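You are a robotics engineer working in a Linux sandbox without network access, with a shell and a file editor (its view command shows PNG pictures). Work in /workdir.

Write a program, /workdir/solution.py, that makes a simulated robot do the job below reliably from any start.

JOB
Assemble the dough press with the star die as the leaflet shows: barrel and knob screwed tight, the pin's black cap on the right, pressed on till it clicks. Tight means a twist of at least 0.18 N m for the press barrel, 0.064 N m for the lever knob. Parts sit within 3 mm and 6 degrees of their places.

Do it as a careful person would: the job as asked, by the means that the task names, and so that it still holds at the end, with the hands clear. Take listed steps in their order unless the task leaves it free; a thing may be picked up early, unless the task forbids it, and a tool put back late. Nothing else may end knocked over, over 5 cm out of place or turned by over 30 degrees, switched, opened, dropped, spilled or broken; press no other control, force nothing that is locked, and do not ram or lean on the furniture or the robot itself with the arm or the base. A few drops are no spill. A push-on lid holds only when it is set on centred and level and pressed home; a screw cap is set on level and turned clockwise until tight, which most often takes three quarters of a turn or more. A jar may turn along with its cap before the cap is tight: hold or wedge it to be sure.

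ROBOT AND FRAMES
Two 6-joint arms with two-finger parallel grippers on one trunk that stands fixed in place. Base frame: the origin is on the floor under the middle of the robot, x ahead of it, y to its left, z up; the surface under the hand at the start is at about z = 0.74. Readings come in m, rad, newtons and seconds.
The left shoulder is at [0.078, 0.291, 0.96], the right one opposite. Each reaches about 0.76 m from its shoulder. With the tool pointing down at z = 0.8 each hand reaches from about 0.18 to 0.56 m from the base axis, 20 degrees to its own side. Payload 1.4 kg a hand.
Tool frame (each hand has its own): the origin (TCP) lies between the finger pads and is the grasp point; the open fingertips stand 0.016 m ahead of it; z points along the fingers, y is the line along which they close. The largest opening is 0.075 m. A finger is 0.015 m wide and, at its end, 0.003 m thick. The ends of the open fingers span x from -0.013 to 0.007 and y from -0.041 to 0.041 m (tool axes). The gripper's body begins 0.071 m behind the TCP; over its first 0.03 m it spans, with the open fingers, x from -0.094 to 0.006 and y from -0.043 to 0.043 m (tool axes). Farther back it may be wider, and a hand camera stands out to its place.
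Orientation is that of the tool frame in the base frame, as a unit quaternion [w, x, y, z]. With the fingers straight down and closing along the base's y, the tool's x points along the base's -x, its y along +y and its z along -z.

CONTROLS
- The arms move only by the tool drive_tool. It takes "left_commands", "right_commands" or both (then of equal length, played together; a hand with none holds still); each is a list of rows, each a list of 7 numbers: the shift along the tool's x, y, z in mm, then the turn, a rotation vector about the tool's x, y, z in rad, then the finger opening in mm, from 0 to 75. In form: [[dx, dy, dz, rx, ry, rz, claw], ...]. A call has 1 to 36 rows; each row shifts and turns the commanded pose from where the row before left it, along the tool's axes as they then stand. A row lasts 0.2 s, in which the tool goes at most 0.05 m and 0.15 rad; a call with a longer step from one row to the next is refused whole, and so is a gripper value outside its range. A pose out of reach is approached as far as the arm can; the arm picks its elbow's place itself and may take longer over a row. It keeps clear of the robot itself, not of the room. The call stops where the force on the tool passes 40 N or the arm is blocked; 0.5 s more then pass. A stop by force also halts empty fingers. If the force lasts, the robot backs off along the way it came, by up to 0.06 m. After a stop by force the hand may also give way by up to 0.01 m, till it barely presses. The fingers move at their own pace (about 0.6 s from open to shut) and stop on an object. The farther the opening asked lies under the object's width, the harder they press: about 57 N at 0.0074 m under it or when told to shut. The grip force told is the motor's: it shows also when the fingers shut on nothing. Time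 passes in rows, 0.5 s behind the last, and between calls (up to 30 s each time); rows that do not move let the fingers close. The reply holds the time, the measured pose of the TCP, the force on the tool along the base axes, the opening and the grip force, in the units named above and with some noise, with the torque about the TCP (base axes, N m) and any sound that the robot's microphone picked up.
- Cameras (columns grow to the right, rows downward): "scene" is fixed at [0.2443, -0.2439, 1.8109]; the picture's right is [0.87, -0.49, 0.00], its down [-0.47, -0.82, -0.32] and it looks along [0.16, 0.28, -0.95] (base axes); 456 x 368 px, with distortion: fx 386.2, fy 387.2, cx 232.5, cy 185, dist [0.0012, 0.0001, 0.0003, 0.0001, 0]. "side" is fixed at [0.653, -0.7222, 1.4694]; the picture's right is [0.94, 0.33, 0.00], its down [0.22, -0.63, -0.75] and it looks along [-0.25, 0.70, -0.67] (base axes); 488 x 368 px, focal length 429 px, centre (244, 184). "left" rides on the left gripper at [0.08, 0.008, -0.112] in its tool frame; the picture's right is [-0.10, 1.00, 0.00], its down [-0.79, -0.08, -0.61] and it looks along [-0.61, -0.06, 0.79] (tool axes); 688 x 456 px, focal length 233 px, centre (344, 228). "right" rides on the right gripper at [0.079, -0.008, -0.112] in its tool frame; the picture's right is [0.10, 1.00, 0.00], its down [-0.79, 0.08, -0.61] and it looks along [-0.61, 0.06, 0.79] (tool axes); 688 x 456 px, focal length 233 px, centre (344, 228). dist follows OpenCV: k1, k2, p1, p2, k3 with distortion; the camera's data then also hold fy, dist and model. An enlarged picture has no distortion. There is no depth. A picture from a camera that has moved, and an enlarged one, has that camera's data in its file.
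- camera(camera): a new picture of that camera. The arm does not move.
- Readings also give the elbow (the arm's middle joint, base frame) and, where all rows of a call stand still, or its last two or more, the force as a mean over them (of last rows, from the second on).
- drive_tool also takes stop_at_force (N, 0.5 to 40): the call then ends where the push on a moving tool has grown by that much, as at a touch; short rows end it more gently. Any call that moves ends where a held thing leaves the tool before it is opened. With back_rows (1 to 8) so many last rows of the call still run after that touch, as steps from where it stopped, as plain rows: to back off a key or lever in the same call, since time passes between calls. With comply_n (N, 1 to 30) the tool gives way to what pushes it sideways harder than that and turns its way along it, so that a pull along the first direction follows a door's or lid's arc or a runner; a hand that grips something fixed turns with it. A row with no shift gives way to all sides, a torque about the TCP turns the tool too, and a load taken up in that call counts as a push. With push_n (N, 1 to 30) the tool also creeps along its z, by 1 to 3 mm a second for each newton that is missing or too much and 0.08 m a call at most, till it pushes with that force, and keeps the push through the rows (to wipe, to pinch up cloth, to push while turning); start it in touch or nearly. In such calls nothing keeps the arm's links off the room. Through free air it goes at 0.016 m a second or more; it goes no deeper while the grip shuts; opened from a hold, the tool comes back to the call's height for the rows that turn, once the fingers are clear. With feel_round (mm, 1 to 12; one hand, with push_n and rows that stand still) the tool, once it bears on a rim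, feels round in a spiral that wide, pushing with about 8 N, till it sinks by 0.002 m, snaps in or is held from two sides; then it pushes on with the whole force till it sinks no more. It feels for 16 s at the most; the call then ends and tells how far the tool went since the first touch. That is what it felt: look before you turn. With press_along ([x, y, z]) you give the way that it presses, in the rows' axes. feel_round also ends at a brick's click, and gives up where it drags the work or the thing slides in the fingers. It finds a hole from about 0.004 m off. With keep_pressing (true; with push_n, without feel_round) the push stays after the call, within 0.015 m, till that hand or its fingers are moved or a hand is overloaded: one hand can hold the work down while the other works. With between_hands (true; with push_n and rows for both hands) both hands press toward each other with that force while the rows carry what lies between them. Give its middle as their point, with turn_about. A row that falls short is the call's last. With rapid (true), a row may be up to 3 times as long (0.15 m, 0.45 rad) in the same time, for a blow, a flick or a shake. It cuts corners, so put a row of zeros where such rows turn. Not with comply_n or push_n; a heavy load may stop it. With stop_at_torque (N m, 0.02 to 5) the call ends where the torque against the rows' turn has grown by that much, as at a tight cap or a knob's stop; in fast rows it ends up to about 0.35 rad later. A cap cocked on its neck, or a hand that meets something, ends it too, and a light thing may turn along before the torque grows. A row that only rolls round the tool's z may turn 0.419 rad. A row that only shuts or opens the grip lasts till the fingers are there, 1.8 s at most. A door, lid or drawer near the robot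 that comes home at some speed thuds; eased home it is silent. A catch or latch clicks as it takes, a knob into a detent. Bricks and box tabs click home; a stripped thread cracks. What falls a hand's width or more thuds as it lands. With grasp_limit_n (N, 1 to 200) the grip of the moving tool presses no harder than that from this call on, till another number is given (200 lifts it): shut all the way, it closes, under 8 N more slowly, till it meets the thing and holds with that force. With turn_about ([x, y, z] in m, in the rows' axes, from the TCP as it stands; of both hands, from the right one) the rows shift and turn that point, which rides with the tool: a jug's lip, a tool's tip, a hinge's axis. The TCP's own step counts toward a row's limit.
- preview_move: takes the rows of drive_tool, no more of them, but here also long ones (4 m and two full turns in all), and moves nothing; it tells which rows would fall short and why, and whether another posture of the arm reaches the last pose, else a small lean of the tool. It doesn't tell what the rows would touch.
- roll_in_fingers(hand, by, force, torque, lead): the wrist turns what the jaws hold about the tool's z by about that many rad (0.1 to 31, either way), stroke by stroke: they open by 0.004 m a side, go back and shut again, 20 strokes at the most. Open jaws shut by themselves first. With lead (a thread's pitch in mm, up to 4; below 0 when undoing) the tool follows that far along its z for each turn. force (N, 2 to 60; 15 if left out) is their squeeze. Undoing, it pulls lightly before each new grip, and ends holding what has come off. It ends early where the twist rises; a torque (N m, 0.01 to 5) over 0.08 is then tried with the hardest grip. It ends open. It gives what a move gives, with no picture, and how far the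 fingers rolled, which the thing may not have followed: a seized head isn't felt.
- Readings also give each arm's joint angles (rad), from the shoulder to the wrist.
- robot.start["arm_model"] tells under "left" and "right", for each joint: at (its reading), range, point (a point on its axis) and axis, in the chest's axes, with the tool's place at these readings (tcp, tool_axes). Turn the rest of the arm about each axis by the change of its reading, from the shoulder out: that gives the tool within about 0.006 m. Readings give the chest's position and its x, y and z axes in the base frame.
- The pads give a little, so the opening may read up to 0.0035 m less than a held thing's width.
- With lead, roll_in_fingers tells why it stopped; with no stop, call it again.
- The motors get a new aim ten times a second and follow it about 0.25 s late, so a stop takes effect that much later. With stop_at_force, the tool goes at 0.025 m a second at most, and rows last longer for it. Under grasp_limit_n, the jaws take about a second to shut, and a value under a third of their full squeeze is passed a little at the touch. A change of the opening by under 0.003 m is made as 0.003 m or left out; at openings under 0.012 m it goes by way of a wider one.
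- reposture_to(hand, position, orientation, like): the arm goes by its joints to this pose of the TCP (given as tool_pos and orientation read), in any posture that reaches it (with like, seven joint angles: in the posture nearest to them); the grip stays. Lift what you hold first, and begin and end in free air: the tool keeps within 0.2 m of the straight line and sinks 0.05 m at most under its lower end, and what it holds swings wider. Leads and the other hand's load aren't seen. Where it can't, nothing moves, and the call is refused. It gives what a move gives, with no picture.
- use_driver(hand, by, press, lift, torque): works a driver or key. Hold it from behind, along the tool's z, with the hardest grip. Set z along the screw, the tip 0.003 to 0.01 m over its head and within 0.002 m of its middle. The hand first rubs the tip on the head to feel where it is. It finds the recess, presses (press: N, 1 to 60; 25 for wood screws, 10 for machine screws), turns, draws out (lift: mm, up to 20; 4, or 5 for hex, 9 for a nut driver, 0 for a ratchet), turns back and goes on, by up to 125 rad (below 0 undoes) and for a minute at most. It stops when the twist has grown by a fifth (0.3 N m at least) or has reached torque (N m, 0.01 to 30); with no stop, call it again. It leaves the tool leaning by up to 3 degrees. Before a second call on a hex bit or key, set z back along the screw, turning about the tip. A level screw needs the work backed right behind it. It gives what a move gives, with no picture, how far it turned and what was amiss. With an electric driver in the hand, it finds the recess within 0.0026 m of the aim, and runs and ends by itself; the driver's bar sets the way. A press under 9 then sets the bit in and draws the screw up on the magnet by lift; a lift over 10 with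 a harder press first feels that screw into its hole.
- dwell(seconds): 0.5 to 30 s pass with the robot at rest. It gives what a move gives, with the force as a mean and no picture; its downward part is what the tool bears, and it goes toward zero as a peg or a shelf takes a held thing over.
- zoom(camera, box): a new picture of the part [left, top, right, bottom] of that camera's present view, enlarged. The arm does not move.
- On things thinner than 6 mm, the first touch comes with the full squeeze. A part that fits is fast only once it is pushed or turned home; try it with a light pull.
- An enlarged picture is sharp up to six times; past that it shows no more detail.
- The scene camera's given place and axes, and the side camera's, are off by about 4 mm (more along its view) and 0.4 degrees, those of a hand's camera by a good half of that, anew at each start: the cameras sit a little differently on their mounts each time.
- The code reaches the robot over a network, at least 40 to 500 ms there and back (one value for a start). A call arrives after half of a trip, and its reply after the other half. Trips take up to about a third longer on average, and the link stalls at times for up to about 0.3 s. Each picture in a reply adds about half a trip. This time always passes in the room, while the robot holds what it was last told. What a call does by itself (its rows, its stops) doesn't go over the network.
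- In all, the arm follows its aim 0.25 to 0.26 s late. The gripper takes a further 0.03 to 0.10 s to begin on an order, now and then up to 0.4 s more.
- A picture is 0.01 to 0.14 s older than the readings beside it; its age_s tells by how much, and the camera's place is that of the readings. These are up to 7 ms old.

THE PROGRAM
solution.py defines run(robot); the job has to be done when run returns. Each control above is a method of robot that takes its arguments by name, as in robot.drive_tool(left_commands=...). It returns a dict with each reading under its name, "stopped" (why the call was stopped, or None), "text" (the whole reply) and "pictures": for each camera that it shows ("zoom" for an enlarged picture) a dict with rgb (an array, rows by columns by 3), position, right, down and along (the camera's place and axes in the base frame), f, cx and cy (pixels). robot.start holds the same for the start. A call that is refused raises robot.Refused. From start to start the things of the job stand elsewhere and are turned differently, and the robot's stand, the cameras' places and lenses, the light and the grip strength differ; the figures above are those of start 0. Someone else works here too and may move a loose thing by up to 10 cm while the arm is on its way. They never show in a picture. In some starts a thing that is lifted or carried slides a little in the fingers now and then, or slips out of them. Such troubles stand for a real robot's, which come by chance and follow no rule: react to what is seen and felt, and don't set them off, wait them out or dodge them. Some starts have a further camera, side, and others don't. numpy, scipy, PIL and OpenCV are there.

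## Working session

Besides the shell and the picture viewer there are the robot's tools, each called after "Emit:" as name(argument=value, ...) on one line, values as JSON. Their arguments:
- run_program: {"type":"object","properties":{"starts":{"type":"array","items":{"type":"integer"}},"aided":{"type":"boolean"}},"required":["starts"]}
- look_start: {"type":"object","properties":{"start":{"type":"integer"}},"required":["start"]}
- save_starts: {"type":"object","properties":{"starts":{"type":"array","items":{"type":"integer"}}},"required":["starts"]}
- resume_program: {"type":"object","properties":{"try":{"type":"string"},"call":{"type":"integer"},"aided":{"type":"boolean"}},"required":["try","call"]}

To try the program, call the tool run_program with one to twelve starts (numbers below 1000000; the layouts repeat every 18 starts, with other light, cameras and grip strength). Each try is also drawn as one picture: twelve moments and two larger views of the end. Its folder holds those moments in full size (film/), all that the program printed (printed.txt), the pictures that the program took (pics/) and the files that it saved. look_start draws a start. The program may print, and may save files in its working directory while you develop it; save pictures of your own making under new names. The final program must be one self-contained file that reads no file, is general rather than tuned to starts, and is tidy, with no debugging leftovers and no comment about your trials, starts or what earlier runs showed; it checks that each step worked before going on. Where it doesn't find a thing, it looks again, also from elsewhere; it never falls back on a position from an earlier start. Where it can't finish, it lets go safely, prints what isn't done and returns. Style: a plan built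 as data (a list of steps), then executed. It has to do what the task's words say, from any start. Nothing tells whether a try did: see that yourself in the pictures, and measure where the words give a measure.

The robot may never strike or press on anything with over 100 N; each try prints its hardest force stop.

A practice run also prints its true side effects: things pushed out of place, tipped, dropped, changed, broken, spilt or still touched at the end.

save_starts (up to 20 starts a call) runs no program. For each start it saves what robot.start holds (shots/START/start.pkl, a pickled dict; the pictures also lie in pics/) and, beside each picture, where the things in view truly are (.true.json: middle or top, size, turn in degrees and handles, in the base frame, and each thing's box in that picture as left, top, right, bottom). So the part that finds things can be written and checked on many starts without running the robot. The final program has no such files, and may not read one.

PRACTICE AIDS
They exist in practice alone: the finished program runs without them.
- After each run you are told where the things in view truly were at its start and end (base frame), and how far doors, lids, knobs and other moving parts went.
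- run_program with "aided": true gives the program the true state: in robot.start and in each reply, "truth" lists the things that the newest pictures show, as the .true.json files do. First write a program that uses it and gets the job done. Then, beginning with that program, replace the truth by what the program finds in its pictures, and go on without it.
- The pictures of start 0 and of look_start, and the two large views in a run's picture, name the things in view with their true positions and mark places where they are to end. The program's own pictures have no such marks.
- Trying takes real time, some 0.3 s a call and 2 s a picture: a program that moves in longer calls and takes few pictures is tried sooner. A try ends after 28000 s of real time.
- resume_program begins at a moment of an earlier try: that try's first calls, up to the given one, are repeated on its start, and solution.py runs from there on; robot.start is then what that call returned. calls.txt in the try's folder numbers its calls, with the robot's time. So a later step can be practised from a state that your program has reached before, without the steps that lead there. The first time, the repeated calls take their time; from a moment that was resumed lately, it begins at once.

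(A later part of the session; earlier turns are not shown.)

```bash
cd /workdir; cat src/k_stand.py src/m_plan.py
```

```text
# ---------------------------------------------------------------- measuring the hands, and setting the stand right

def calibrate(cell):
    """Each hand looks at the stand from three postures that differ widely."""
    for arm in cell.arms.values():
        tools, joints = viewpoints(cell, arm, carry(cell.stand, (0, 10, 70)))
        if not len(tools):
            continue
        taken = [np.median(joints, 0) + 0.1 * cell.troubles * cell.random.normal(size=6)]
        for choose in (np.argmin, np.argmax, np.argmax):
            index = choose(cdist(joints, taken).min(1))
            taken.append(joints[index])
            cell.travel(arm, tools[index])
            cell.see_stand(arm)


STAND_LIFT, STAND_WEIGHT, STAND_MIDDLE = 14.0, 3.5, np.array([0, 28, 45])


def placing(at):
    return np.array([at[0, 3], at[1, 3], yaw_of(at)])


def awkwardness(places):
    """How ill a place of the stand (x, y, yaw) suits the left hand with the pin and the right one with the post."""
    x, y, yaw = np.moveaxis(places, -1, 0)
    return ((x - 470) / 65) ** 2 + ((y - 45) / 100) ** 2 + (wrap(yaw + 105 * DEG) / (18 * DEG)) ** 2


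def discomfort(cell, places):
    """The awkwardness of some places of the stand, with more where it crowds tall things or has them before its front."""
    cost = awkwardness(places)
    for name, weight in (("pin", 2.0), ("barrel", 0.8), ("piston", 0.5)):
        if name in cell.loose:
            middle = Body(SHAPES[name], cell.loose[name]).corners().mean(0)
            x, y = np.moveaxis(middle[:2] - places[..., :2], -1, 0)
            cos, sin = np.cos(places[..., 2]), np.sin(places[..., 2])
            for spot, radius in (((0, -160), 110), ((0, 60), 150)):
                cost = cost + 3 * weight * np.maximum(1 - np.hypot(cos * x + sin * y - spot[0], cos * y - sin * x - spot[1]) / radius, 0)
    return cost


def footprint_gaps(places, points):
    """The free space between the stand's base at some places and the nearest of some points."""
    x, y = np.moveaxis(points[:, :2] - places[..., None, :2], -1, 0)
    cos, sin = np.cos(places[..., 2:]), np.sin(places[..., 2:])
    across, along = np.abs(cos * x + sin * y) - BASE_HALF[0], np.abs(cos * y - sin * x) - BASE_HALF[1]
    return (np.hypot(np.maximum(across, 0), np.maximum(along, 0)) + np.minimum(np.maximum(across, along), 0)).min(-1)


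def ground_plan(body):
    return np.unique((body.balls()[:, :2] / 8).round(), axis=0) * 8


def works_with_stand_at(cell, place, plan):
    now = cell.calibration.state[42:].copy()
    cell.calibration.state[42:] = place
    works = bool(plan())
    cell.calibration.state[42:] = now
    return works


def is_cut_off(cell, name, place):
    """Whether a loose part can be taken now, but not with the stand at another place."""
    def can_take():
        return pick_stances(cell, name).marks.max() > 0.3

    return can_take() and not works_with_stand_at(cell, place, can_take)


def stand_routes(cell, plan):
    """Ways to shift the stand just above the table, the best first, each with the loose parts that are in its way.

    Given a planning function, they end only where that finds a way.
    """
    start = placing(cell.stand)
    plans = {name: ground_plan(Body(SHAPES[name], at)) for name, at in cell.loose.items() if name != "pin" or at[2, 2] < 0.9}
    movable = {name: points for name, points in plans.items() if name in SEATS}
    rim = GRID[(cell.inland > 0) & (cell.inland <= 5)][::4]
    fixed = np.concatenate([points for name, points in plans.items() if name not in SEATS] + [rim[:, :2]]
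                           + [ground_plan(body) for body in cell.clutter] + [np.c_[cell.backdrop.foot, GRID[0, :, 1]][::3]])
    fixed = fixed[np.linalg.norm(fixed - start[:2], axis=1) < 420]

    def costs(paths):
        def short(points):
            gaps = footprint_gaps(paths, points)
            least = min(footprint_gaps(start, points) - 1, 12)
            return np.maximum(np.maximum(least - gaps.min(1), 24 - gaps[:, -1]), 0)

        blocking = {name: short(points) > 0 for name, points in movable.items()}
        length = np.linalg.norm(np.diff(paths, axis=1) * [1, 1, 100], axis=2).sum(1)
        return discomfort(cell, paths[:, -1]) + 0.4 * short(fixed) + sum(blocking.values()) + 0.002 * length, blocking

    goals = np.array(list(itertools.product(range(430, 521, 10), range(-50, 121, 10), np.arange(-113, -92, 4) * DEG)))
    goals = goals[np.argsort(costs(goals[:, None])[0])]
    goals = itertools.islice((goal for goal in goals[:600:13] if works_with_stand_at(cell, goal, plan)), 4) if plan else goals[:60:3]
    routes = []
    for goal in goals:
        turned = wrap(goal[2] - start[2])
        for angle in [turned, turned - 2 * np.pi * np.sign(turned)] if abs(turned) > 2.2 else [turned]:
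            paths = swerving_paths(cell, start, np.r_[goal[:2], start[2] + angle])
            cost, blocking = costs(paths)
            best = cost.argmin()
            routes.append((cost[best], paths[best], [name for name in blocking if blocking[name][best]]))
    return sorted(routes, key=lambda route: route[0])


def swerving_paths(cell, start, goal, count=120):
    """Random paths between two places of the stand: a shift, a shift with the turn, and another shift."""
    knots = start + np.sort(cell.random.random((count, 2, 1)), 1) * (goal - start)
    knots += cell.random.normal(0, 45, (count, 1, 3)) + cell.random.normal(0, 15, (count, 2, 3))
    knots[0], knots[..., 2] = (start, goal), (start[2], goal[2])
    corners = np.broadcast_arrays(start, knots[:, 0], knots[:, 1], goal)
    pieces = [np.linspace(a, b, steps + 1, axis=1)[:, 1:] for a, b, steps in zip(corners, corners[1:], (4, 14, 4))]
    return np.concatenate([corners[0][:, None]] + pieces, 1)


def first_leg(cell, path):
    """The arm, the hold and the piece of a path with which the fewest and easiest carries of the stand begin."""
    handling = HANDLING["stand"]
    tools = np.array([on_table(*place) for place in path])[None] @ handling.holds[:, None]
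    marks = np.concatenate([rate_stances(cell, arm, tools, handling.lift * EZ, handling.wide, ["stand"], len(path)) * (not arm.part)
                            for arm in cell.arms.values()])
    dislike, effort, leg = np.tile(handling.dislike, 2), np.zeros(len(path)), None
    for first in range(len(path) - 2, -1, -1):
        worst = np.minimum.accumulate(marks[:, first:], 1)[:, 1:]
        efforts = np.where(worst > 0.4, 2 - worst + dislike[:, None] + effort[first + 1:], np.inf)
        effort[first], leg = efforts.min(), np.unravel_index(efforts.argmin(), efforts.shape)
    if np.isinf(effort[0]):
        return None
    arm, hold = divmod(leg[0], len(handling.holds))
    return list(cell.arms.values())[arm], hold, path[:leg[1] + 2]


def carry_stand(cell, arm, hold, path):
    handling = HANDLING["stand"]
    relative = handling.holds[hold]
    arm.claw = arm.opening = handling.wide
    approach(cell, arm, shift(z=handling.lift) @ cell.stand @ relative)
    at = close_on(cell, arm, "stand", relative, lambda: cell.see_stand(arm))
    take_on(arm, "stand", hold, at, relative)
    grip = invert(at) @ arm.tool @ shift(y=-(invert(at @ relative) @ arm.tool)[1, 3])
    lifted = arm.joints_for(np.array([shift(z=STAND_LIFT) @ on_table(*place) @ grip for place in path]))
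    landed = arm.joints_for(on_table(*path[-1]) @ grip)
    postures = np.r_[eased(arm.hand, np.r_[[arm.joints], lifted[:1]], 5), eased(arm.hand, lifted, 11),
                     eased(arm.hand, np.r_[lifted[-1:], [landed]], 4)]
    bearing = np.array([arm.strain(joints, STAND_WEIGHT * EZ, carry(invert(grip), STAND_MIDDLE)) for joints in postures])
    bearing[[0, 1, -2, -1]] *= [[0.3], [0.7], [0.5], [0]]
    stopped = cell.drive({arm: arm.lead(postures)[0][1:] + bearing})
    now = arm.tool @ invert(grip)
    cell.calibration.set_stand(on_table(*placing(now)), 6.0)
    arm.exit = arm.tool[:3, 3] + handling.lift * EZ
    let_go(cell, arm, handling.wide)
    if stopped:
        raise Trouble(f"the {arm.hand} arm was stopped: {stopped}")
    cell.see_stand(arm)


def place_stand(cell, plan=None, bearable=1.0):
    """Turns and shifts the stand to where both hands can work on it, and where a planning function finds a way."""
    for attempt in range(10):
        find(cell, "stand")
        now = discomfort(cell, placing(cell.stand)) if not plan or plan() else np.inf
        routes = stand_routes(cell, plan) if now > bearable else []
        if not routes or now < min(discomfort(cell, routes[0][1][-1]) + 0.5, routes[0][0] + 1):
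            return
        if attempt == 0 and any(arm.part for arm in cell.arms.values()):
            empty_hands(cell)
            continue
        legs = ((first_leg(cell, path), path, blocking) for _, path, blocking in routes[:8])
        leg, path, blocking = next((found for found in legs if found[0]), (None, None, None))
        if leg is None:
            raise Trouble("no way to carry the stand")
        blocking += [name for name in SEATS if name in cell.loose and is_cut_off(cell, name, path[-1])]
        if blocking:
            clear_away(cell, blocking[0], [Body(SHAPES["stand"][:1], on_table(*place)) for place in path[::2]])
        else:
            carry_stand(cell, *leg)
    raise Trouble("the stand does not get to a good place")


def clear_away(cell, name, spaces):
    cell.reserved = spaces
    try:
        set_aside(cell, name)
    finally:
        cell.reserved = []


def make_room(cell, plan):
    """Moves whatever keeps a planning function from finding a way: a held part, a loose one or the stand."""
    empty_hands(cell)
    if plan():
        return
    for name, at in [(name, at) for name, at in cell.loose.items() if name in SEATS]:
        cell.loose[name] = shift(z=-1000) @ at
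        helps = plan()
        cell.loose[name] = at
        if helps:
            clear_away(cell, name, [Body([Turned("white", [(0, 0), (70, 0), (70, 60), (0, 60)])], on_table(*at[:2, 3]))])
            return
    place_stand(cell, plan)


# ---------------------------------------------------------------- the plan

def find_parts(cell):
    if not all(map(cell.knows, SEATS)):
        survey(cell, ["stand", *SEATS])


def clear_hands(cell):
    for arm in cell.arms.values():
        cell.rest(arm, PARKED)


# What each step does, the part that it fits, and how.
PLAN = [
    ("find the stand", None, survey, dict(wanted=["stand"])),
    ("measure the hands against the stand", None, calibrate, {}),
    ("find the parts", None, find_parts, {}),
    ("set the stand where both hands reach it", None, place_stand, {}),
    ("slide the dish under the shelf", "dish", slide_dish, {}),
    ("lay the star die on the neck", "die", drop_in, dict(name="die", clear=7, depth=6.5, hover=24)),
    ("set the barrel on the neck", "barrel", drop_in, dict(name="barrel", clear=12.2, rest=6.8)),
    ("screw the barrel tight", "barrel", screw_tight, dict(name="barrel")),
    ("put the piston in the barrel", "piston", drop_in, dict(name="piston", clear=51, depth=8, hover=18, beyond=-2)),
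    ("lay the lever in the slot", "lever", lay_lever, {}),
    ("push the pin in from the left", "pin", insert_pin, {}),
    ("press the cap on from the right till it clicks", "cap", press_cap, {}),
    ("set the knob on the stud", "knob", start_knob, {}),
    ("screw the knob tight", "knob", screw_tight, dict(name="knob")),
    ("centre the lever", "lever", centre_lever, {}),
    ("push the pin's head home", "pin", seat_pin, {}),
    ("see that the dish is still at its stop", "dish", slide_dish, {}),
    ("take the hands clear", None, clear_hands, {}),
]
TRIES = 7


def get_free(cell):
    """Takes both hands out of the work; a part that is still in the fingers stays there."""
    for arm in cell.arms.values():
        if arm.part and not holds_width(arm, HANDLING[arm.part].widths[arm.hold]):
            arm.part, arm.load = None, None
        try:
            cell.relax(arm)
            withdraw(cell, arm)
        except Trouble as trouble:
            print(f"while withdrawing: {trouble}")


def give_up(cell):
    get_free(cell)
    for arm in cell.arms.values():
        try:
            if arm.part:
                set_aside(cell, arm.part)
            cell.rest(arm, PARKED)
        except Trouble as trouble:
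            print(f"while letting go: {trouble}")


def recover(cell, trouble):
    get_free(cell)
    survey(cell, ["stand"])
    if isinstance(trouble, NoWay):
        make_room(cell, trouble.plan)
        return
    if cell.troubles in (2, 4):
        empty_hands(cell)
    if cell.mounted:
        place_stand(cell, bearable=5.0)


def run(robot):
    cell, troubles, todo, setback = Cell(robot), [0] * len(PLAN), list(range(len(PLAN))), None
    while todo and troubles[todo[0]] < TRIES:
        words, part, action, options = PLAN[todo[0]]
        cell.troubles = troubles[todo[0]]
        try:
            if setback:
                recover(cell, setback)
            action(cell, **options)
            print(f"done: {words}")
            todo, setback = todo[1:], None
        except (Trouble, robot.Refused) as trouble:
            print(f"trouble with '{words}': {trouble}")
            troubles[todo[0]] += 1
            undone = [i for i in range(todo[0]) if PLAN[i][1] and (PLAN[i][1] not in cell.mounted or PLAN[i][1] in cell.doubted)]
            todo, setback = sorted({*undone, *todo}), trouble
            cell.doubted.clear()
    if todo:
        give_up(cell)
        print("not done: " + "; ".join(PLAN[i][0] for i in todo))
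```

```bash
cd /workdir; cat src/l_steps.py
```

```text
# ---------------------------------------------------------------- fitting parts

def standoff(arm, seat):
    """How far the held part still stands back from a seat along its axis."""
    return carry(invert(seat) @ arm.tool, arm.tip)[2]


def slide(cell, arm, target, pace=2.0):
    """Takes the held part straight toward a pose, in or near touch."""
    cell.glide(arm, tool_for(arm, target), pace, arm.tip, free=False)
    cell.calibration.doubt_stand(0.7)


def wiggle(cell, arm, target, radius=3.0):
    """Presses the held part toward a pose while its foot is urged round in a circle."""
    angles = np.linspace(0, 3 * np.pi, 16)
    sizes = radius * np.minimum(np.sin(angles / 3) * 3, 1)
    tools = [tool_for(arm, target @ shift(r * np.cos(a), r * np.sin(a))) for r, a in zip(sizes, angles)]
    cell.move(arm, arm.joints_for(np.array(tools)))
    cell.calibration.doubt_stand(0.7)


SEARCH = [(0, 0), (0, 0)] + [(r * np.cos(a), r * np.sin(a)) for r, a in zip([1.6] * 4 + [2.8] * 6, np.arange(10) * 2.4)]


def line_up(cell, arm, seat, x, y, clear):
    """Brings the held part's foot just before a mouth that lies clear mm back from its seat. Returns the seat as seen."""
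    found = align(cell, arm, seat @ shift(x, y, clear + 6)) @ seat
    cell.settle(arm, tool_for(arm, found @ shift(x, y, clear + 3)), 1.3, arm.tip)
    return found


def enter(cell, arm, seat, clear, depth=7.0):
    """Leads the held part's foot into a mouth, seeking it if need be. Returns the seat as seen."""
    for x, y in SEARCH:
        found = line_up(cell, arm, seat, x, y, clear)
        for _ in range(2):
            slide(cell, arm, found @ shift(x, y, clear - depth))
            if standoff(arm, found) < clear - depth / 2:
                return found @ shift(x / 2, y / 2)
        cell.glide(arm, tool_for(arm, found @ shift(z=clear + 6)), about=arm.tip)
    raise Trouble(f"the {arm.part} does not go in")


def bottom(cell, arm, seat, beyond=3.0):
    """Slides the held part on toward a place beyond its seat; False if it sticks well before."""
    for _ in range(4):
        before = standoff(arm, seat)
        slide(cell, arm, seat @ shift(z=-beyond), 3.0 if before > 15 else 2.0)
        if standoff(arm, seat) + beyond < 4 or before - standoff(arm, seat) < 0.7:
            break
    return standoff(arm, seat) + beyond < 8


def mount(cell, arm, at):
    """Leaves the held part on the stand."""
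    cell.mounted[arm.part] = at
    let_go(cell, arm, HANDLING[arm.part].slack)


def look_from(cell, place, way):
    """Takes an idle hand to where its camera sees a place on the stand from about one way; returns its arm."""
    target, views = carry(cell.stand, place), []
    for arm in cell.arms.values():
        tools = viewpoints(cell, arm, target, (70, 110, 150))[0] if not arm.part and not arm.engaged else []
        for tool in tools:
            sight = (tool @ arm.mount)[:3, 3] - target
            views.append((angle_between(sight, cell.stand[:3, :3] @ way) + np.linalg.norm(sight) / 500, arm, tool))
    if not views:
        raise Trouble("no way to look at the press")
    _, arm, tool = views[np.argmin([view[0] for view in views] + 0.1 * cell.troubles * cell.random.random(len(views)))]
    cell.travel(arm, tool)
    return arm


SEEN_FROM = {"dish": (0.6, -1, 0.7), "die": (0.3, -1, 1.2), "barrel": (0.5, -1, 1), "piston": (0.5, -1, 1),
             "lever": (-1, -0.5, 1), "pin": (-0.5, -1, 1.2), "cap": (0.5, -1, 1.2), "knob": (-1, -0.5, 0.6)}


def inspect(cell, name, arm=None, fits=lambda off: True, way=None):
    """Looks how a part sits, first with this arm as it stands. Returns the arm, and the part's pose relative to its seat.

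    One that does not fit counts as loose again, and one that is not seen as lost.
    """
    expected, seen = cell.mounted[name], False
    for looser in (0, 0, 4)[arm is None:]:
        arm = arm or look_from(cell, Body(SHAPES[name], expected).corners().mean(0), way or SEEN_FROM[name])
        cell.mounted[name] = expected
        seen = cell.see_mounted(arm, name, cell.see_stand(arm), looser=looser)
        off = invert(SEATS[name]) @ cell.mounted[name]
        if seen and fits(off):
            return arm, off
        arm = None
    at = cell.mounted.pop(name)
    if seen:
        cell.loose[name] = cell.stand @ at
    raise Trouble(f"the {name} does not sit right")


def within(across, low, high, tilt=4.0):
    """A test for a part's pose relative to its seat."""
    return lambda off: np.hypot(*off[:2, 3]) < across and low < off[2, 3] < high and angle_between(off[:3, 2], EZ) < tilt * DEG


def drop_in(cell, name, clear, depth=7.0, hover=20.0, rest=0.0, beyond=3.0):
    """Sets a round part into or onto the mouth that is clear mm above where it comes to rest."""
    arm, seat = None, SEATS[name] @ shift(z=rest)
    if name not in cell.mounted:
        arm = fetch(cell, name, seat, (clear + hover) * EZ)
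        found = enter(cell, arm, seat, clear, depth)
        if not bottom(cell, arm, found, beyond):
            wiggle(cell, arm, found @ shift(z=max(standoff(arm, found) - 8, -beyond)), 2.0)
            if not bottom(cell, arm, found, beyond):
                raise Trouble(f"the {name} sticks on its way in")
        mount(cell, arm, seat)
    inspect(cell, name, arm, within(2.5, rest - 3.5, rest + (2.2 if rest == 0 else 3.5)))


def nudge(cell, name, face):
    """Pushes a part home along the stand's y, with the fingertips on its face."""
    start, end = shift(y=min((cell.mounted[name] - SEATS[name])[1, 3], 0)) @ SEATS[name] @ face, SEATS[name] @ face
    arm, relative = best_stance(cell, f"push the {name}", "nudge", end, (start - end)[:3, 3] - 9 * EY, 0, without=[name])
    arm.claw = arm.opening = 0.0
    approach(cell, arm, cell.stand @ shift(0, -14, 20) @ start @ relative)
    stand = cell.see_stand(arm)
    cell.settle(arm, stand @ shift(y=-8) @ start @ relative)
    cell.mounted[name] = SEATS[name]
    cell.glide(arm, stand @ shift(y=-6) @ end @ relative, 5, free=False)
    for _ in range(2):
        cell.glide(arm, stand @ shift(y=1.5) @ end @ relative, 2, free=False)
    cell.calibration.doubt_stand(1.5)
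    arm.exit = (stand @ shift(0, -35, 20) @ end @ relative)[:3, 3]
    withdraw(cell, arm)
    return arm


def slide_dish(cell):
    arm, start = None, shift(0, -68, BASE_TOP)
    if "dish" not in cell.mounted:
        arm = fetch(cell, "dish", start, 35 * EZ)
        bottom(cell, arm, align(cell, arm, shift(z=7) @ start) @ start, 1.5)
        mount(cell, arm, start)
    for _ in range(4):
        _, off = inspect(cell, "dish", arm, lambda off: abs(off[0, 3]) < 7 and within(90, -3, 3)(off))
        if np.hypot(*off[:2, 3]) < 2.3:
            return
        arm = nudge(cell, "dish", shift(y=-27))
    raise Trouble("the dish does not reach its stop")


def lay_lever(cell):
    """Lowers the lever into the slot and slides it against the slot's end, where the holes line up."""
    arm, short = None, SEATS["lever"] @ shift(y=-4)
    if "lever" not in cell.mounted:
        arm = fetch(cell, "lever", short, 45 * EZ)
        slide(cell, arm, enter(cell, arm, short, 25, 9) @ shift(z=8), 3)
        found = cell.see_stand(arm) @ short
        check_load(cell, arm)
        slide(cell, arm, found @ shift(z=0.5))
        for _ in range(2):
            slide(cell, arm, found @ shift(y=5.5))
        mount(cell, arm, SEATS["lever"])
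    for _ in range(4):
        arm, off = inspect(cell, "lever", arm, lambda off: within(12, -3, 3)(off) and abs(carry(off, 72 * EY)[2]) < 2)
        if off[1, 3] > -1.0:
            return
        arm, off = inspect(cell, "lever")
        if off[1, 3] > -1.0:
            return
        arm = nudge(cell, "lever", shift(y=-84))
    raise Trouble("the lever does not reach the end of the slot")


def straining(arm, posture, force, about=(0, 0, 0)):
    """Aims that lead softly to where the arm, held at a posture, exerts a force."""
    strain = arm.strain(posture, force, about)
    return np.linspace(arm.aim, posture + strain + arm.lag.at(np.sign(strain) * (np.abs(strain) > 0.004) * 0.7), 4)[1:]


def hold_post(cell):
    """The right hand takes the post from the right and leans on it."""
    handling, back = HANDLING["post"], np.array([35.0, 0, 25])
    arm, relative = best_stance(cell, "hold the post", "post", UPRIGHT, back, handling.wide, hand="right")
    arm.claw = arm.opening = handling.wide
    approach(cell, arm, cell.stand @ shift(*back) @ relative)
    stand = cell.see_stand(arm)
    close_on(cell, arm, "post", relative, lambda: stand)
    cell.drive({arm: straining(arm, arm.joints, -8 * EZ)})
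    cell.calibration.doubt_stand(2)
    return arm


def advance_pin(cell, arm):
    """Pushes the pin through the post and the lever step by step, till the fingertips are at the post."""
    seat, stalls = SEATS["pin"], 0
    found, best = line_up(cell, arm, seat, 0, 0, PIN_SHAFT), PIN_SHAFT
    while stalls < len(SEARCH):
        x, y = SEARCH[stalls]
        before = standoff(arm, found)
        target = found @ shift(x, y, max(before - 11, 1))
        slide(cell, arm, target)
        if before - standoff(arm, found) < 5 and before > 12:
            wiggle(cell, arm, found @ shift(z=standoff(arm, found) - 7))
        found = cell.see_stand(arm) @ seat
        check_load(cell, arm, may_be_hidden=standoff(arm, found) < 30)
        now = standoff(arm, found)
        if now < 6.5 or 0 < before - now < 1 and now < 11:
            return now
        if now < best - 2.5:
            best, stalls = now, 0
        elif before - now < 3:
            stalls += 1
            cell.glide(arm, tool_for(arm, found @ shift(*SEARCH[stalls % len(SEARCH)], now + 5)), about=arm.tip, free=False)
    cell.doubted.add("lever")
    raise Trouble("the pin does not go through")


def insert_pin(cell):
    arm = None
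    if "pin" not in cell.mounted:
        arm = fetch(cell, "pin", shift(-3) @ SEATS["pin"], -66 * EX, hand="left")
        helper = hold_post(cell)
        mount_at = SEATS["pin"] @ shift(z=advance_pin(cell, arm))
        arm.exit = arm.tool[:3, 3] - 26 * cell.stand[:3, 0]
        mount(cell, arm, mount_at)
        let_go(cell, helper, helper.opening)
    inspect(cell, "pin", arm, within(3, -3, 14, 6))


FINGER_EDGE = np.array([5.5, 0, 16])


def lean_on_pin(cell, arm, tool):
    for _ in range(2):
        cell.glide(arm, tool, 2, FINGER_EDGE, free=False)
    cell.relax(arm)
    cell.calibration.doubt_stand(1.5)


def touch_pin(cell):
    """The left fingertips push the pin's head against the post and stay on it. Returns the arm."""
    seat = SEATS["pin"]
    out = max((invert(seat) @ cell.mounted["pin"])[2, 3], 0)
    arm, relative = best_stance(cell, "press on the pin", "press", seat, -(22 + out) * EX, 0, without=["pin"], hand="left")
    arm.claw = arm.opening = 0.0
    approach(cell, arm, cell.stand @ shift(-22 - out) @ seat @ relative)
    found = cell.see_stand(arm) @ seat
    cell.settle(arm, found @ shift(z=out + 6) @ relative, about=FINGER_EDGE)
    lean_on_pin(cell, arm, found @ shift(z=-2.5) @ relative)
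    cell.mounted["pin"] = seat
    return arm


def start_cap(cell, right, left):
    """Slides the cap over the pin's tip. Where it misses, the pin and the left fingertips give way before it."""
    clear, touching = PIN_SHAFT - 2 * POST_HALF, left.tool
    for x, y in SEARCH:
        found = line_up(cell, right, SEATS["cap"], x, y, clear)
        slide(cell, right, found @ shift(x, y, 2))
        if standoff(right, found) + carry(touching - left.tool, FINGER_EDGE) @ found[:3, 2] < 7:
            slide(cell, right, found @ shift(z=-1))
            cell.relax(right)
            return
        cell.glide(right, tool_for(right, found @ shift(z=clear + 6)), about=right.tip, free=False)
        lean_on_pin(cell, left, shift(*found[:3, 2]) @ touching)
    raise Trouble("the cap does not go onto the pin")


def squeeze(cell, left, right, tip):
    """Both hands press toward each other along the pin, harder and harder, till it clicks or one of them slides off."""
    axis, presses = cell.stand[:3, 0], [(left, left.joints, FINGER_EDGE, 1), (right, right.joints, tip, -1)]
    for force in (3, 6, 9, 12, 15, 18, 21, 23):
        stopped = cell.drive({arm: straining(arm, posture, sign * force * axis, about) for arm, posture, about, sign in presses})
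        drifts = [carry(tool_at(arm.hand, arm.joints) - tool_at(arm.hand, posture), about) for arm, posture, about, _ in presses]
        if heard_click(cell) or stopped or np.linalg.norm(np.cross(drifts, axis), axis=1).max() > 7:
            break
    cell.drive({arm: np.linspace(arm.aim, posture + arm.lag.at(0), 7)[1:] for arm, posture, _, _ in presses})
    cell.calibration.doubt_stand(2)


def press_cap(cell):
    """The right hand presses the cap onto the pin, against the left one on its head."""
    seat, slack, cell.heard = SEATS["cap"], HANDLING["cap"].slack, ""
    if "cap" in cell.mounted:
        right, relative = best_stance(cell, "take the cap", "cap", shift(3) @ seat, 28 * EX, slack, without=["cap"], hand="right")
        right.claw = right.opening = slack
        approach(cell, right, cell.stand @ shift(31) @ seat @ relative)
        left = touch_pin(cell)
        found = cell.see_stand(right) @ shift(3) @ seat
        close_on(cell, right, "cap", relative, lambda: found)
        tip = invert(relative)[:3, 3]
    else:
        right = fetch(cell, "cap", shift(3) @ seat, 28 * EX, hand="right")
        left = touch_pin(cell)
        start_cap(cell, right, left)
        tip, cell.mounted["cap"], right.opening = right.tip, seat, slack
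        right.part, right.load = None, None
    squeeze(cell, left, right, tip)
    for arm in (right, left):
        withdraw(cell, arm)
    if not heard_click(cell):
        inspect(cell, "cap", right, within(3, -3, 12, 10))
        raise Trouble("the cap did not click")


def heard_click(cell):
    return any(word in line for line in cell.heard.splitlines() if "heard" in line for word in ("snap", "click"))


# ---------------------------------------------------------------- screwing

class Thread:
    """How a part is screwed on: the squeeze and the push (N), the twist that counts as tight (N m) and the most strokes."""

    def __init__(self, squeeze, push, twist, strokes):
        self.squeeze, self.push, self.twist, self.strokes = squeeze, push, twist, strokes


# The turn in one row: while a part is still high on its thread, when it is nearly down, and once it has become stiff.
BRISK, STEADY, SLOW = 0.11, 0.07, 0.035
THREADS = {"barrel": Thread(25, 8, 0.27, 16), "knob": Thread(20, 4, 0.15, 34)}


def stroke_plan(cell, name):
    """The arm, its tool pose relative to a part and the angle of the longest easy clockwise stroke."""
    handling, at, best = HANDLING[name], cell.stand @ shift(*cell.mounted[name][:3, 3]), (0, None)
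    tools = at @ ROLLS[None] @ handling.holds[:, None]
    for arm in (arm for arm in cell.arms.values() if not arm.part):
        marks = rate_stances(cell, arm, tools, 12 * EZ, handling.slack, [name])
        marks *= 1 - 0.05 * min(cell.troubles, 4) * cell.random.random((len(marks), 1))
        for count in range(4, 12):
            runs = np.min([np.roll(marks, -i, 1) for i in range(count)], 0)
            runs = np.where(runs > 0, runs + 0.05 * count - 2 * handling.dislike[:, None], 0)
            hold, first = np.unravel_index(runs.argmax(), runs.shape)
            if runs.max() > best[0]:
                best = runs.max(), (arm, invert(at) @ tools[hold, first], (count - 1) * 15 * DEG)
    return best[1]


def arc(arm, at, relative, start, end, step):
    """Postures that take the tool round an upright axis, clockwise for growing angles."""
    angles = np.linspace(start, end, int(abs(end - start) / step) + 2)[1:]
    return arm.joints_for(at @ turns(EZ, -angles) @ relative)


def stroke(cell, arm, at, span, thread, step=STEADY):
    """Turns the gripped part about the upright axis of a pose and presses it down.

    Returns the angle turned, and whether the twist has risen to the tight one.
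    """
    relative, about, stiff = invert(at) @ arm.tool, carry(invert(arm.tool), at[:3, 3]), False
    marks = np.linspace(0, span, 2 if step == BRISK else 4)
    for start, end in zip(marks, marks[1:]):
        path = arc(arm, at, relative, start, end, step)
        aims = arm.lead(path)[0] + [arm.strain(joints, -thread.push * EZ, about) for joints in np.r_[[arm.joints], path]]
        if start == 0:
            cell.drive({arm: np.linspace(arm.aim, aims[0], 4)[1:]})
            easy = arm.torque[2]
        stopped = cell.drive({arm: aims[1:]}, stop_at_torque=thread.twist)
        if stopped and "torque" not in stopped:
            raise Trouble(f"the {arm.hand} arm was stopped: {stopped}")
        stiff = bool(stopped) or arm.torque[2] - easy > thread.twist + 0.05
        if stiff:
            break
    cell.relax(arm)
    cell.calibration.doubt_stand(2.5)
    return -yaw_of(invert(at) @ arm.tool @ invert(relative)), stiff


def seat_of(cell, name):
    """Where a part belongs in the stand's frame; the knob follows the lever, which has some play."""
    return shift(*carry(cell.mounted["lever"], STUD)) if name == "knob" else SEATS[name]


def see_threaded(cell, arm, name):
    """The pose of a part on its thread as this hand sees it, and its height over its seat."""
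    view = cell.look(arm, [Body(SHAPES[part], cell.stand @ at) for part, at in [("stand", UPRIGHT), *cell.mounted.items()]])
    stand, height = cell.see_stand(arm, view), (cell.mounted[name] - seat_of(cell, name))[2, 3]
    if name == "knob":
        cell.see_mounted(arm, "lever", stand, view)
    seat = seat_of(cell, name)
    cell.mounted[name] = seat @ shift(z=height)
    if not (height > 3 and cell.see_mounted(arm, name, stand, view) or cell.see_mounted(arm, name, stand)):
        withdraw(cell, arm)
        inspect(cell, name, None, within(9, -5, 16, 8))
        raise Trouble(f"the {name} is not seen between the fingers")
    return stand @ shift(*cell.mounted[name][:3, 3]), (cell.mounted[name] - seat)[2, 3]


def screw_tight(cell, name):
    """Turns a part stroke by stroke till it is down and a fresh stroke meets the tight twist at once."""
    thread, at = THREADS[name], cell.stand @ shift(*cell.mounted[name][:3, 3])
    arm, relative, span = planned(f"turn the {name}", lambda: stroke_plan(cell, name))
    arm.claw = arm.opening = HANDLING[name].slack
    approach(cell, arm, shift(z=25) @ at @ relative)
    stiff = False
    for _ in range(thread.strokes):
        at, height = see_threaded(cell, arm, name)
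        if np.linalg.norm((at @ relative - arm.tool)[:3, 3]) > 1.5:
            cell.settle(arm, at @ relative)
        cell.set_claw(arm, 0.0, grasp_limit_n=thread.squeeze)
        if not holds_width(arm, HANDLING[name].widths).any():
            raise Trouble(f"the fingers missed the {name}")
        angle, stiff = stroke(cell, arm, at, span, thread, SLOW if stiff else STEADY if height < 2.3 else BRISK)
        arm.exit = arm.tool[:3, 3] + 30 * EZ
        if stiff and angle < 20 * DEG and height < 2.5:
            withdraw(cell, arm)
            return
        cell.set_claw(arm, arm.opening)
        cell.move(arm, arc(arm, at, relative, angle, 0, 0.12), free=True)
    raise Trouble(f"the {name} does not get tight")


def start_knob(cell):
    """Sets the knob on the stud and gives it a first turn before letting go, so that it cannot topple."""
    arm = None
    if "knob" not in cell.mounted:
        arm = fetch(cell, "knob", seat_of(cell, "knob") @ shift(z=4), 30 * EZ, sweep=8)
        align(cell, arm, seat_of(cell, "knob") @ shift(z=22))
        cell.see_mounted(arm, "lever", cell.see_stand(arm))
        seat = seat_of(cell, "knob")
        bottom(cell, arm, enter(cell, arm, seat @ shift(z=4), 6.7, 4))
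        cell.relax(arm)
        stroke(cell, arm, pose(None, carry(arm.tool, arm.tip)), 120 * DEG, THREADS["knob"])
        arm.exit = arm.tool[:3, 3] + 30 * EZ
        mount(cell, arm, seat @ shift(z=7))
    inspect(cell, "knob", arm, within(9, -4, 12, 6))


def centre_lever(cell):
    """Swings the lever by its knob to the middle of its play."""
    for _ in range(4):
        if abs(carry(inspect(cell, "lever", way=(0, -0.6, 1))[1], STUD)[0]) < 1.7:
            return
        handling, cell.mounted["knob"] = HANDLING["knob"], seat_of(cell, "knob")
        arm, relative = best_stance(cell, "take the knob", "knob", cell.mounted["knob"], 25 * EZ, handling.slack, without=["knob"])
        arm.claw = arm.opening = handling.slack
        approach(cell, arm, cell.stand @ shift(z=25) @ cell.mounted["knob"] @ relative)
        close_on(cell, arm, "knob", relative, lambda: see_threaded(cell, arm, "knob")[0], 15.0)
        for _ in range(5):
            x, y, _ = cell.mounted["knob"][:3, 3] - PIVOT
            if abs(x) < 0.7:
                break
            hinge = cell.stand @ shift(*PIVOT)
            cell.glide(arm, hinge @ turn(EZ, (x + np.sign(x)) / y) @ invert(hinge) @ arm.tool, 2, free=False)
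            cell.calibration.doubt_stand(1.5)
            see_threaded(cell, arm, "knob")
        let_go(cell, arm, handling.slack)
    raise Trouble("the lever does not stay in the middle")


def seat_pin(cell):
    """Takes up the pin's play, so that its head lies against the post."""
    arm = None
    for _ in range(3):
        arm, off = inspect(cell, "pin", arm)
        if off[2, 3] < 1.5:
            return
        arm = touch_pin(cell)
        withdraw(cell, arm)
    raise Trouble("the pin's head stands off")
```

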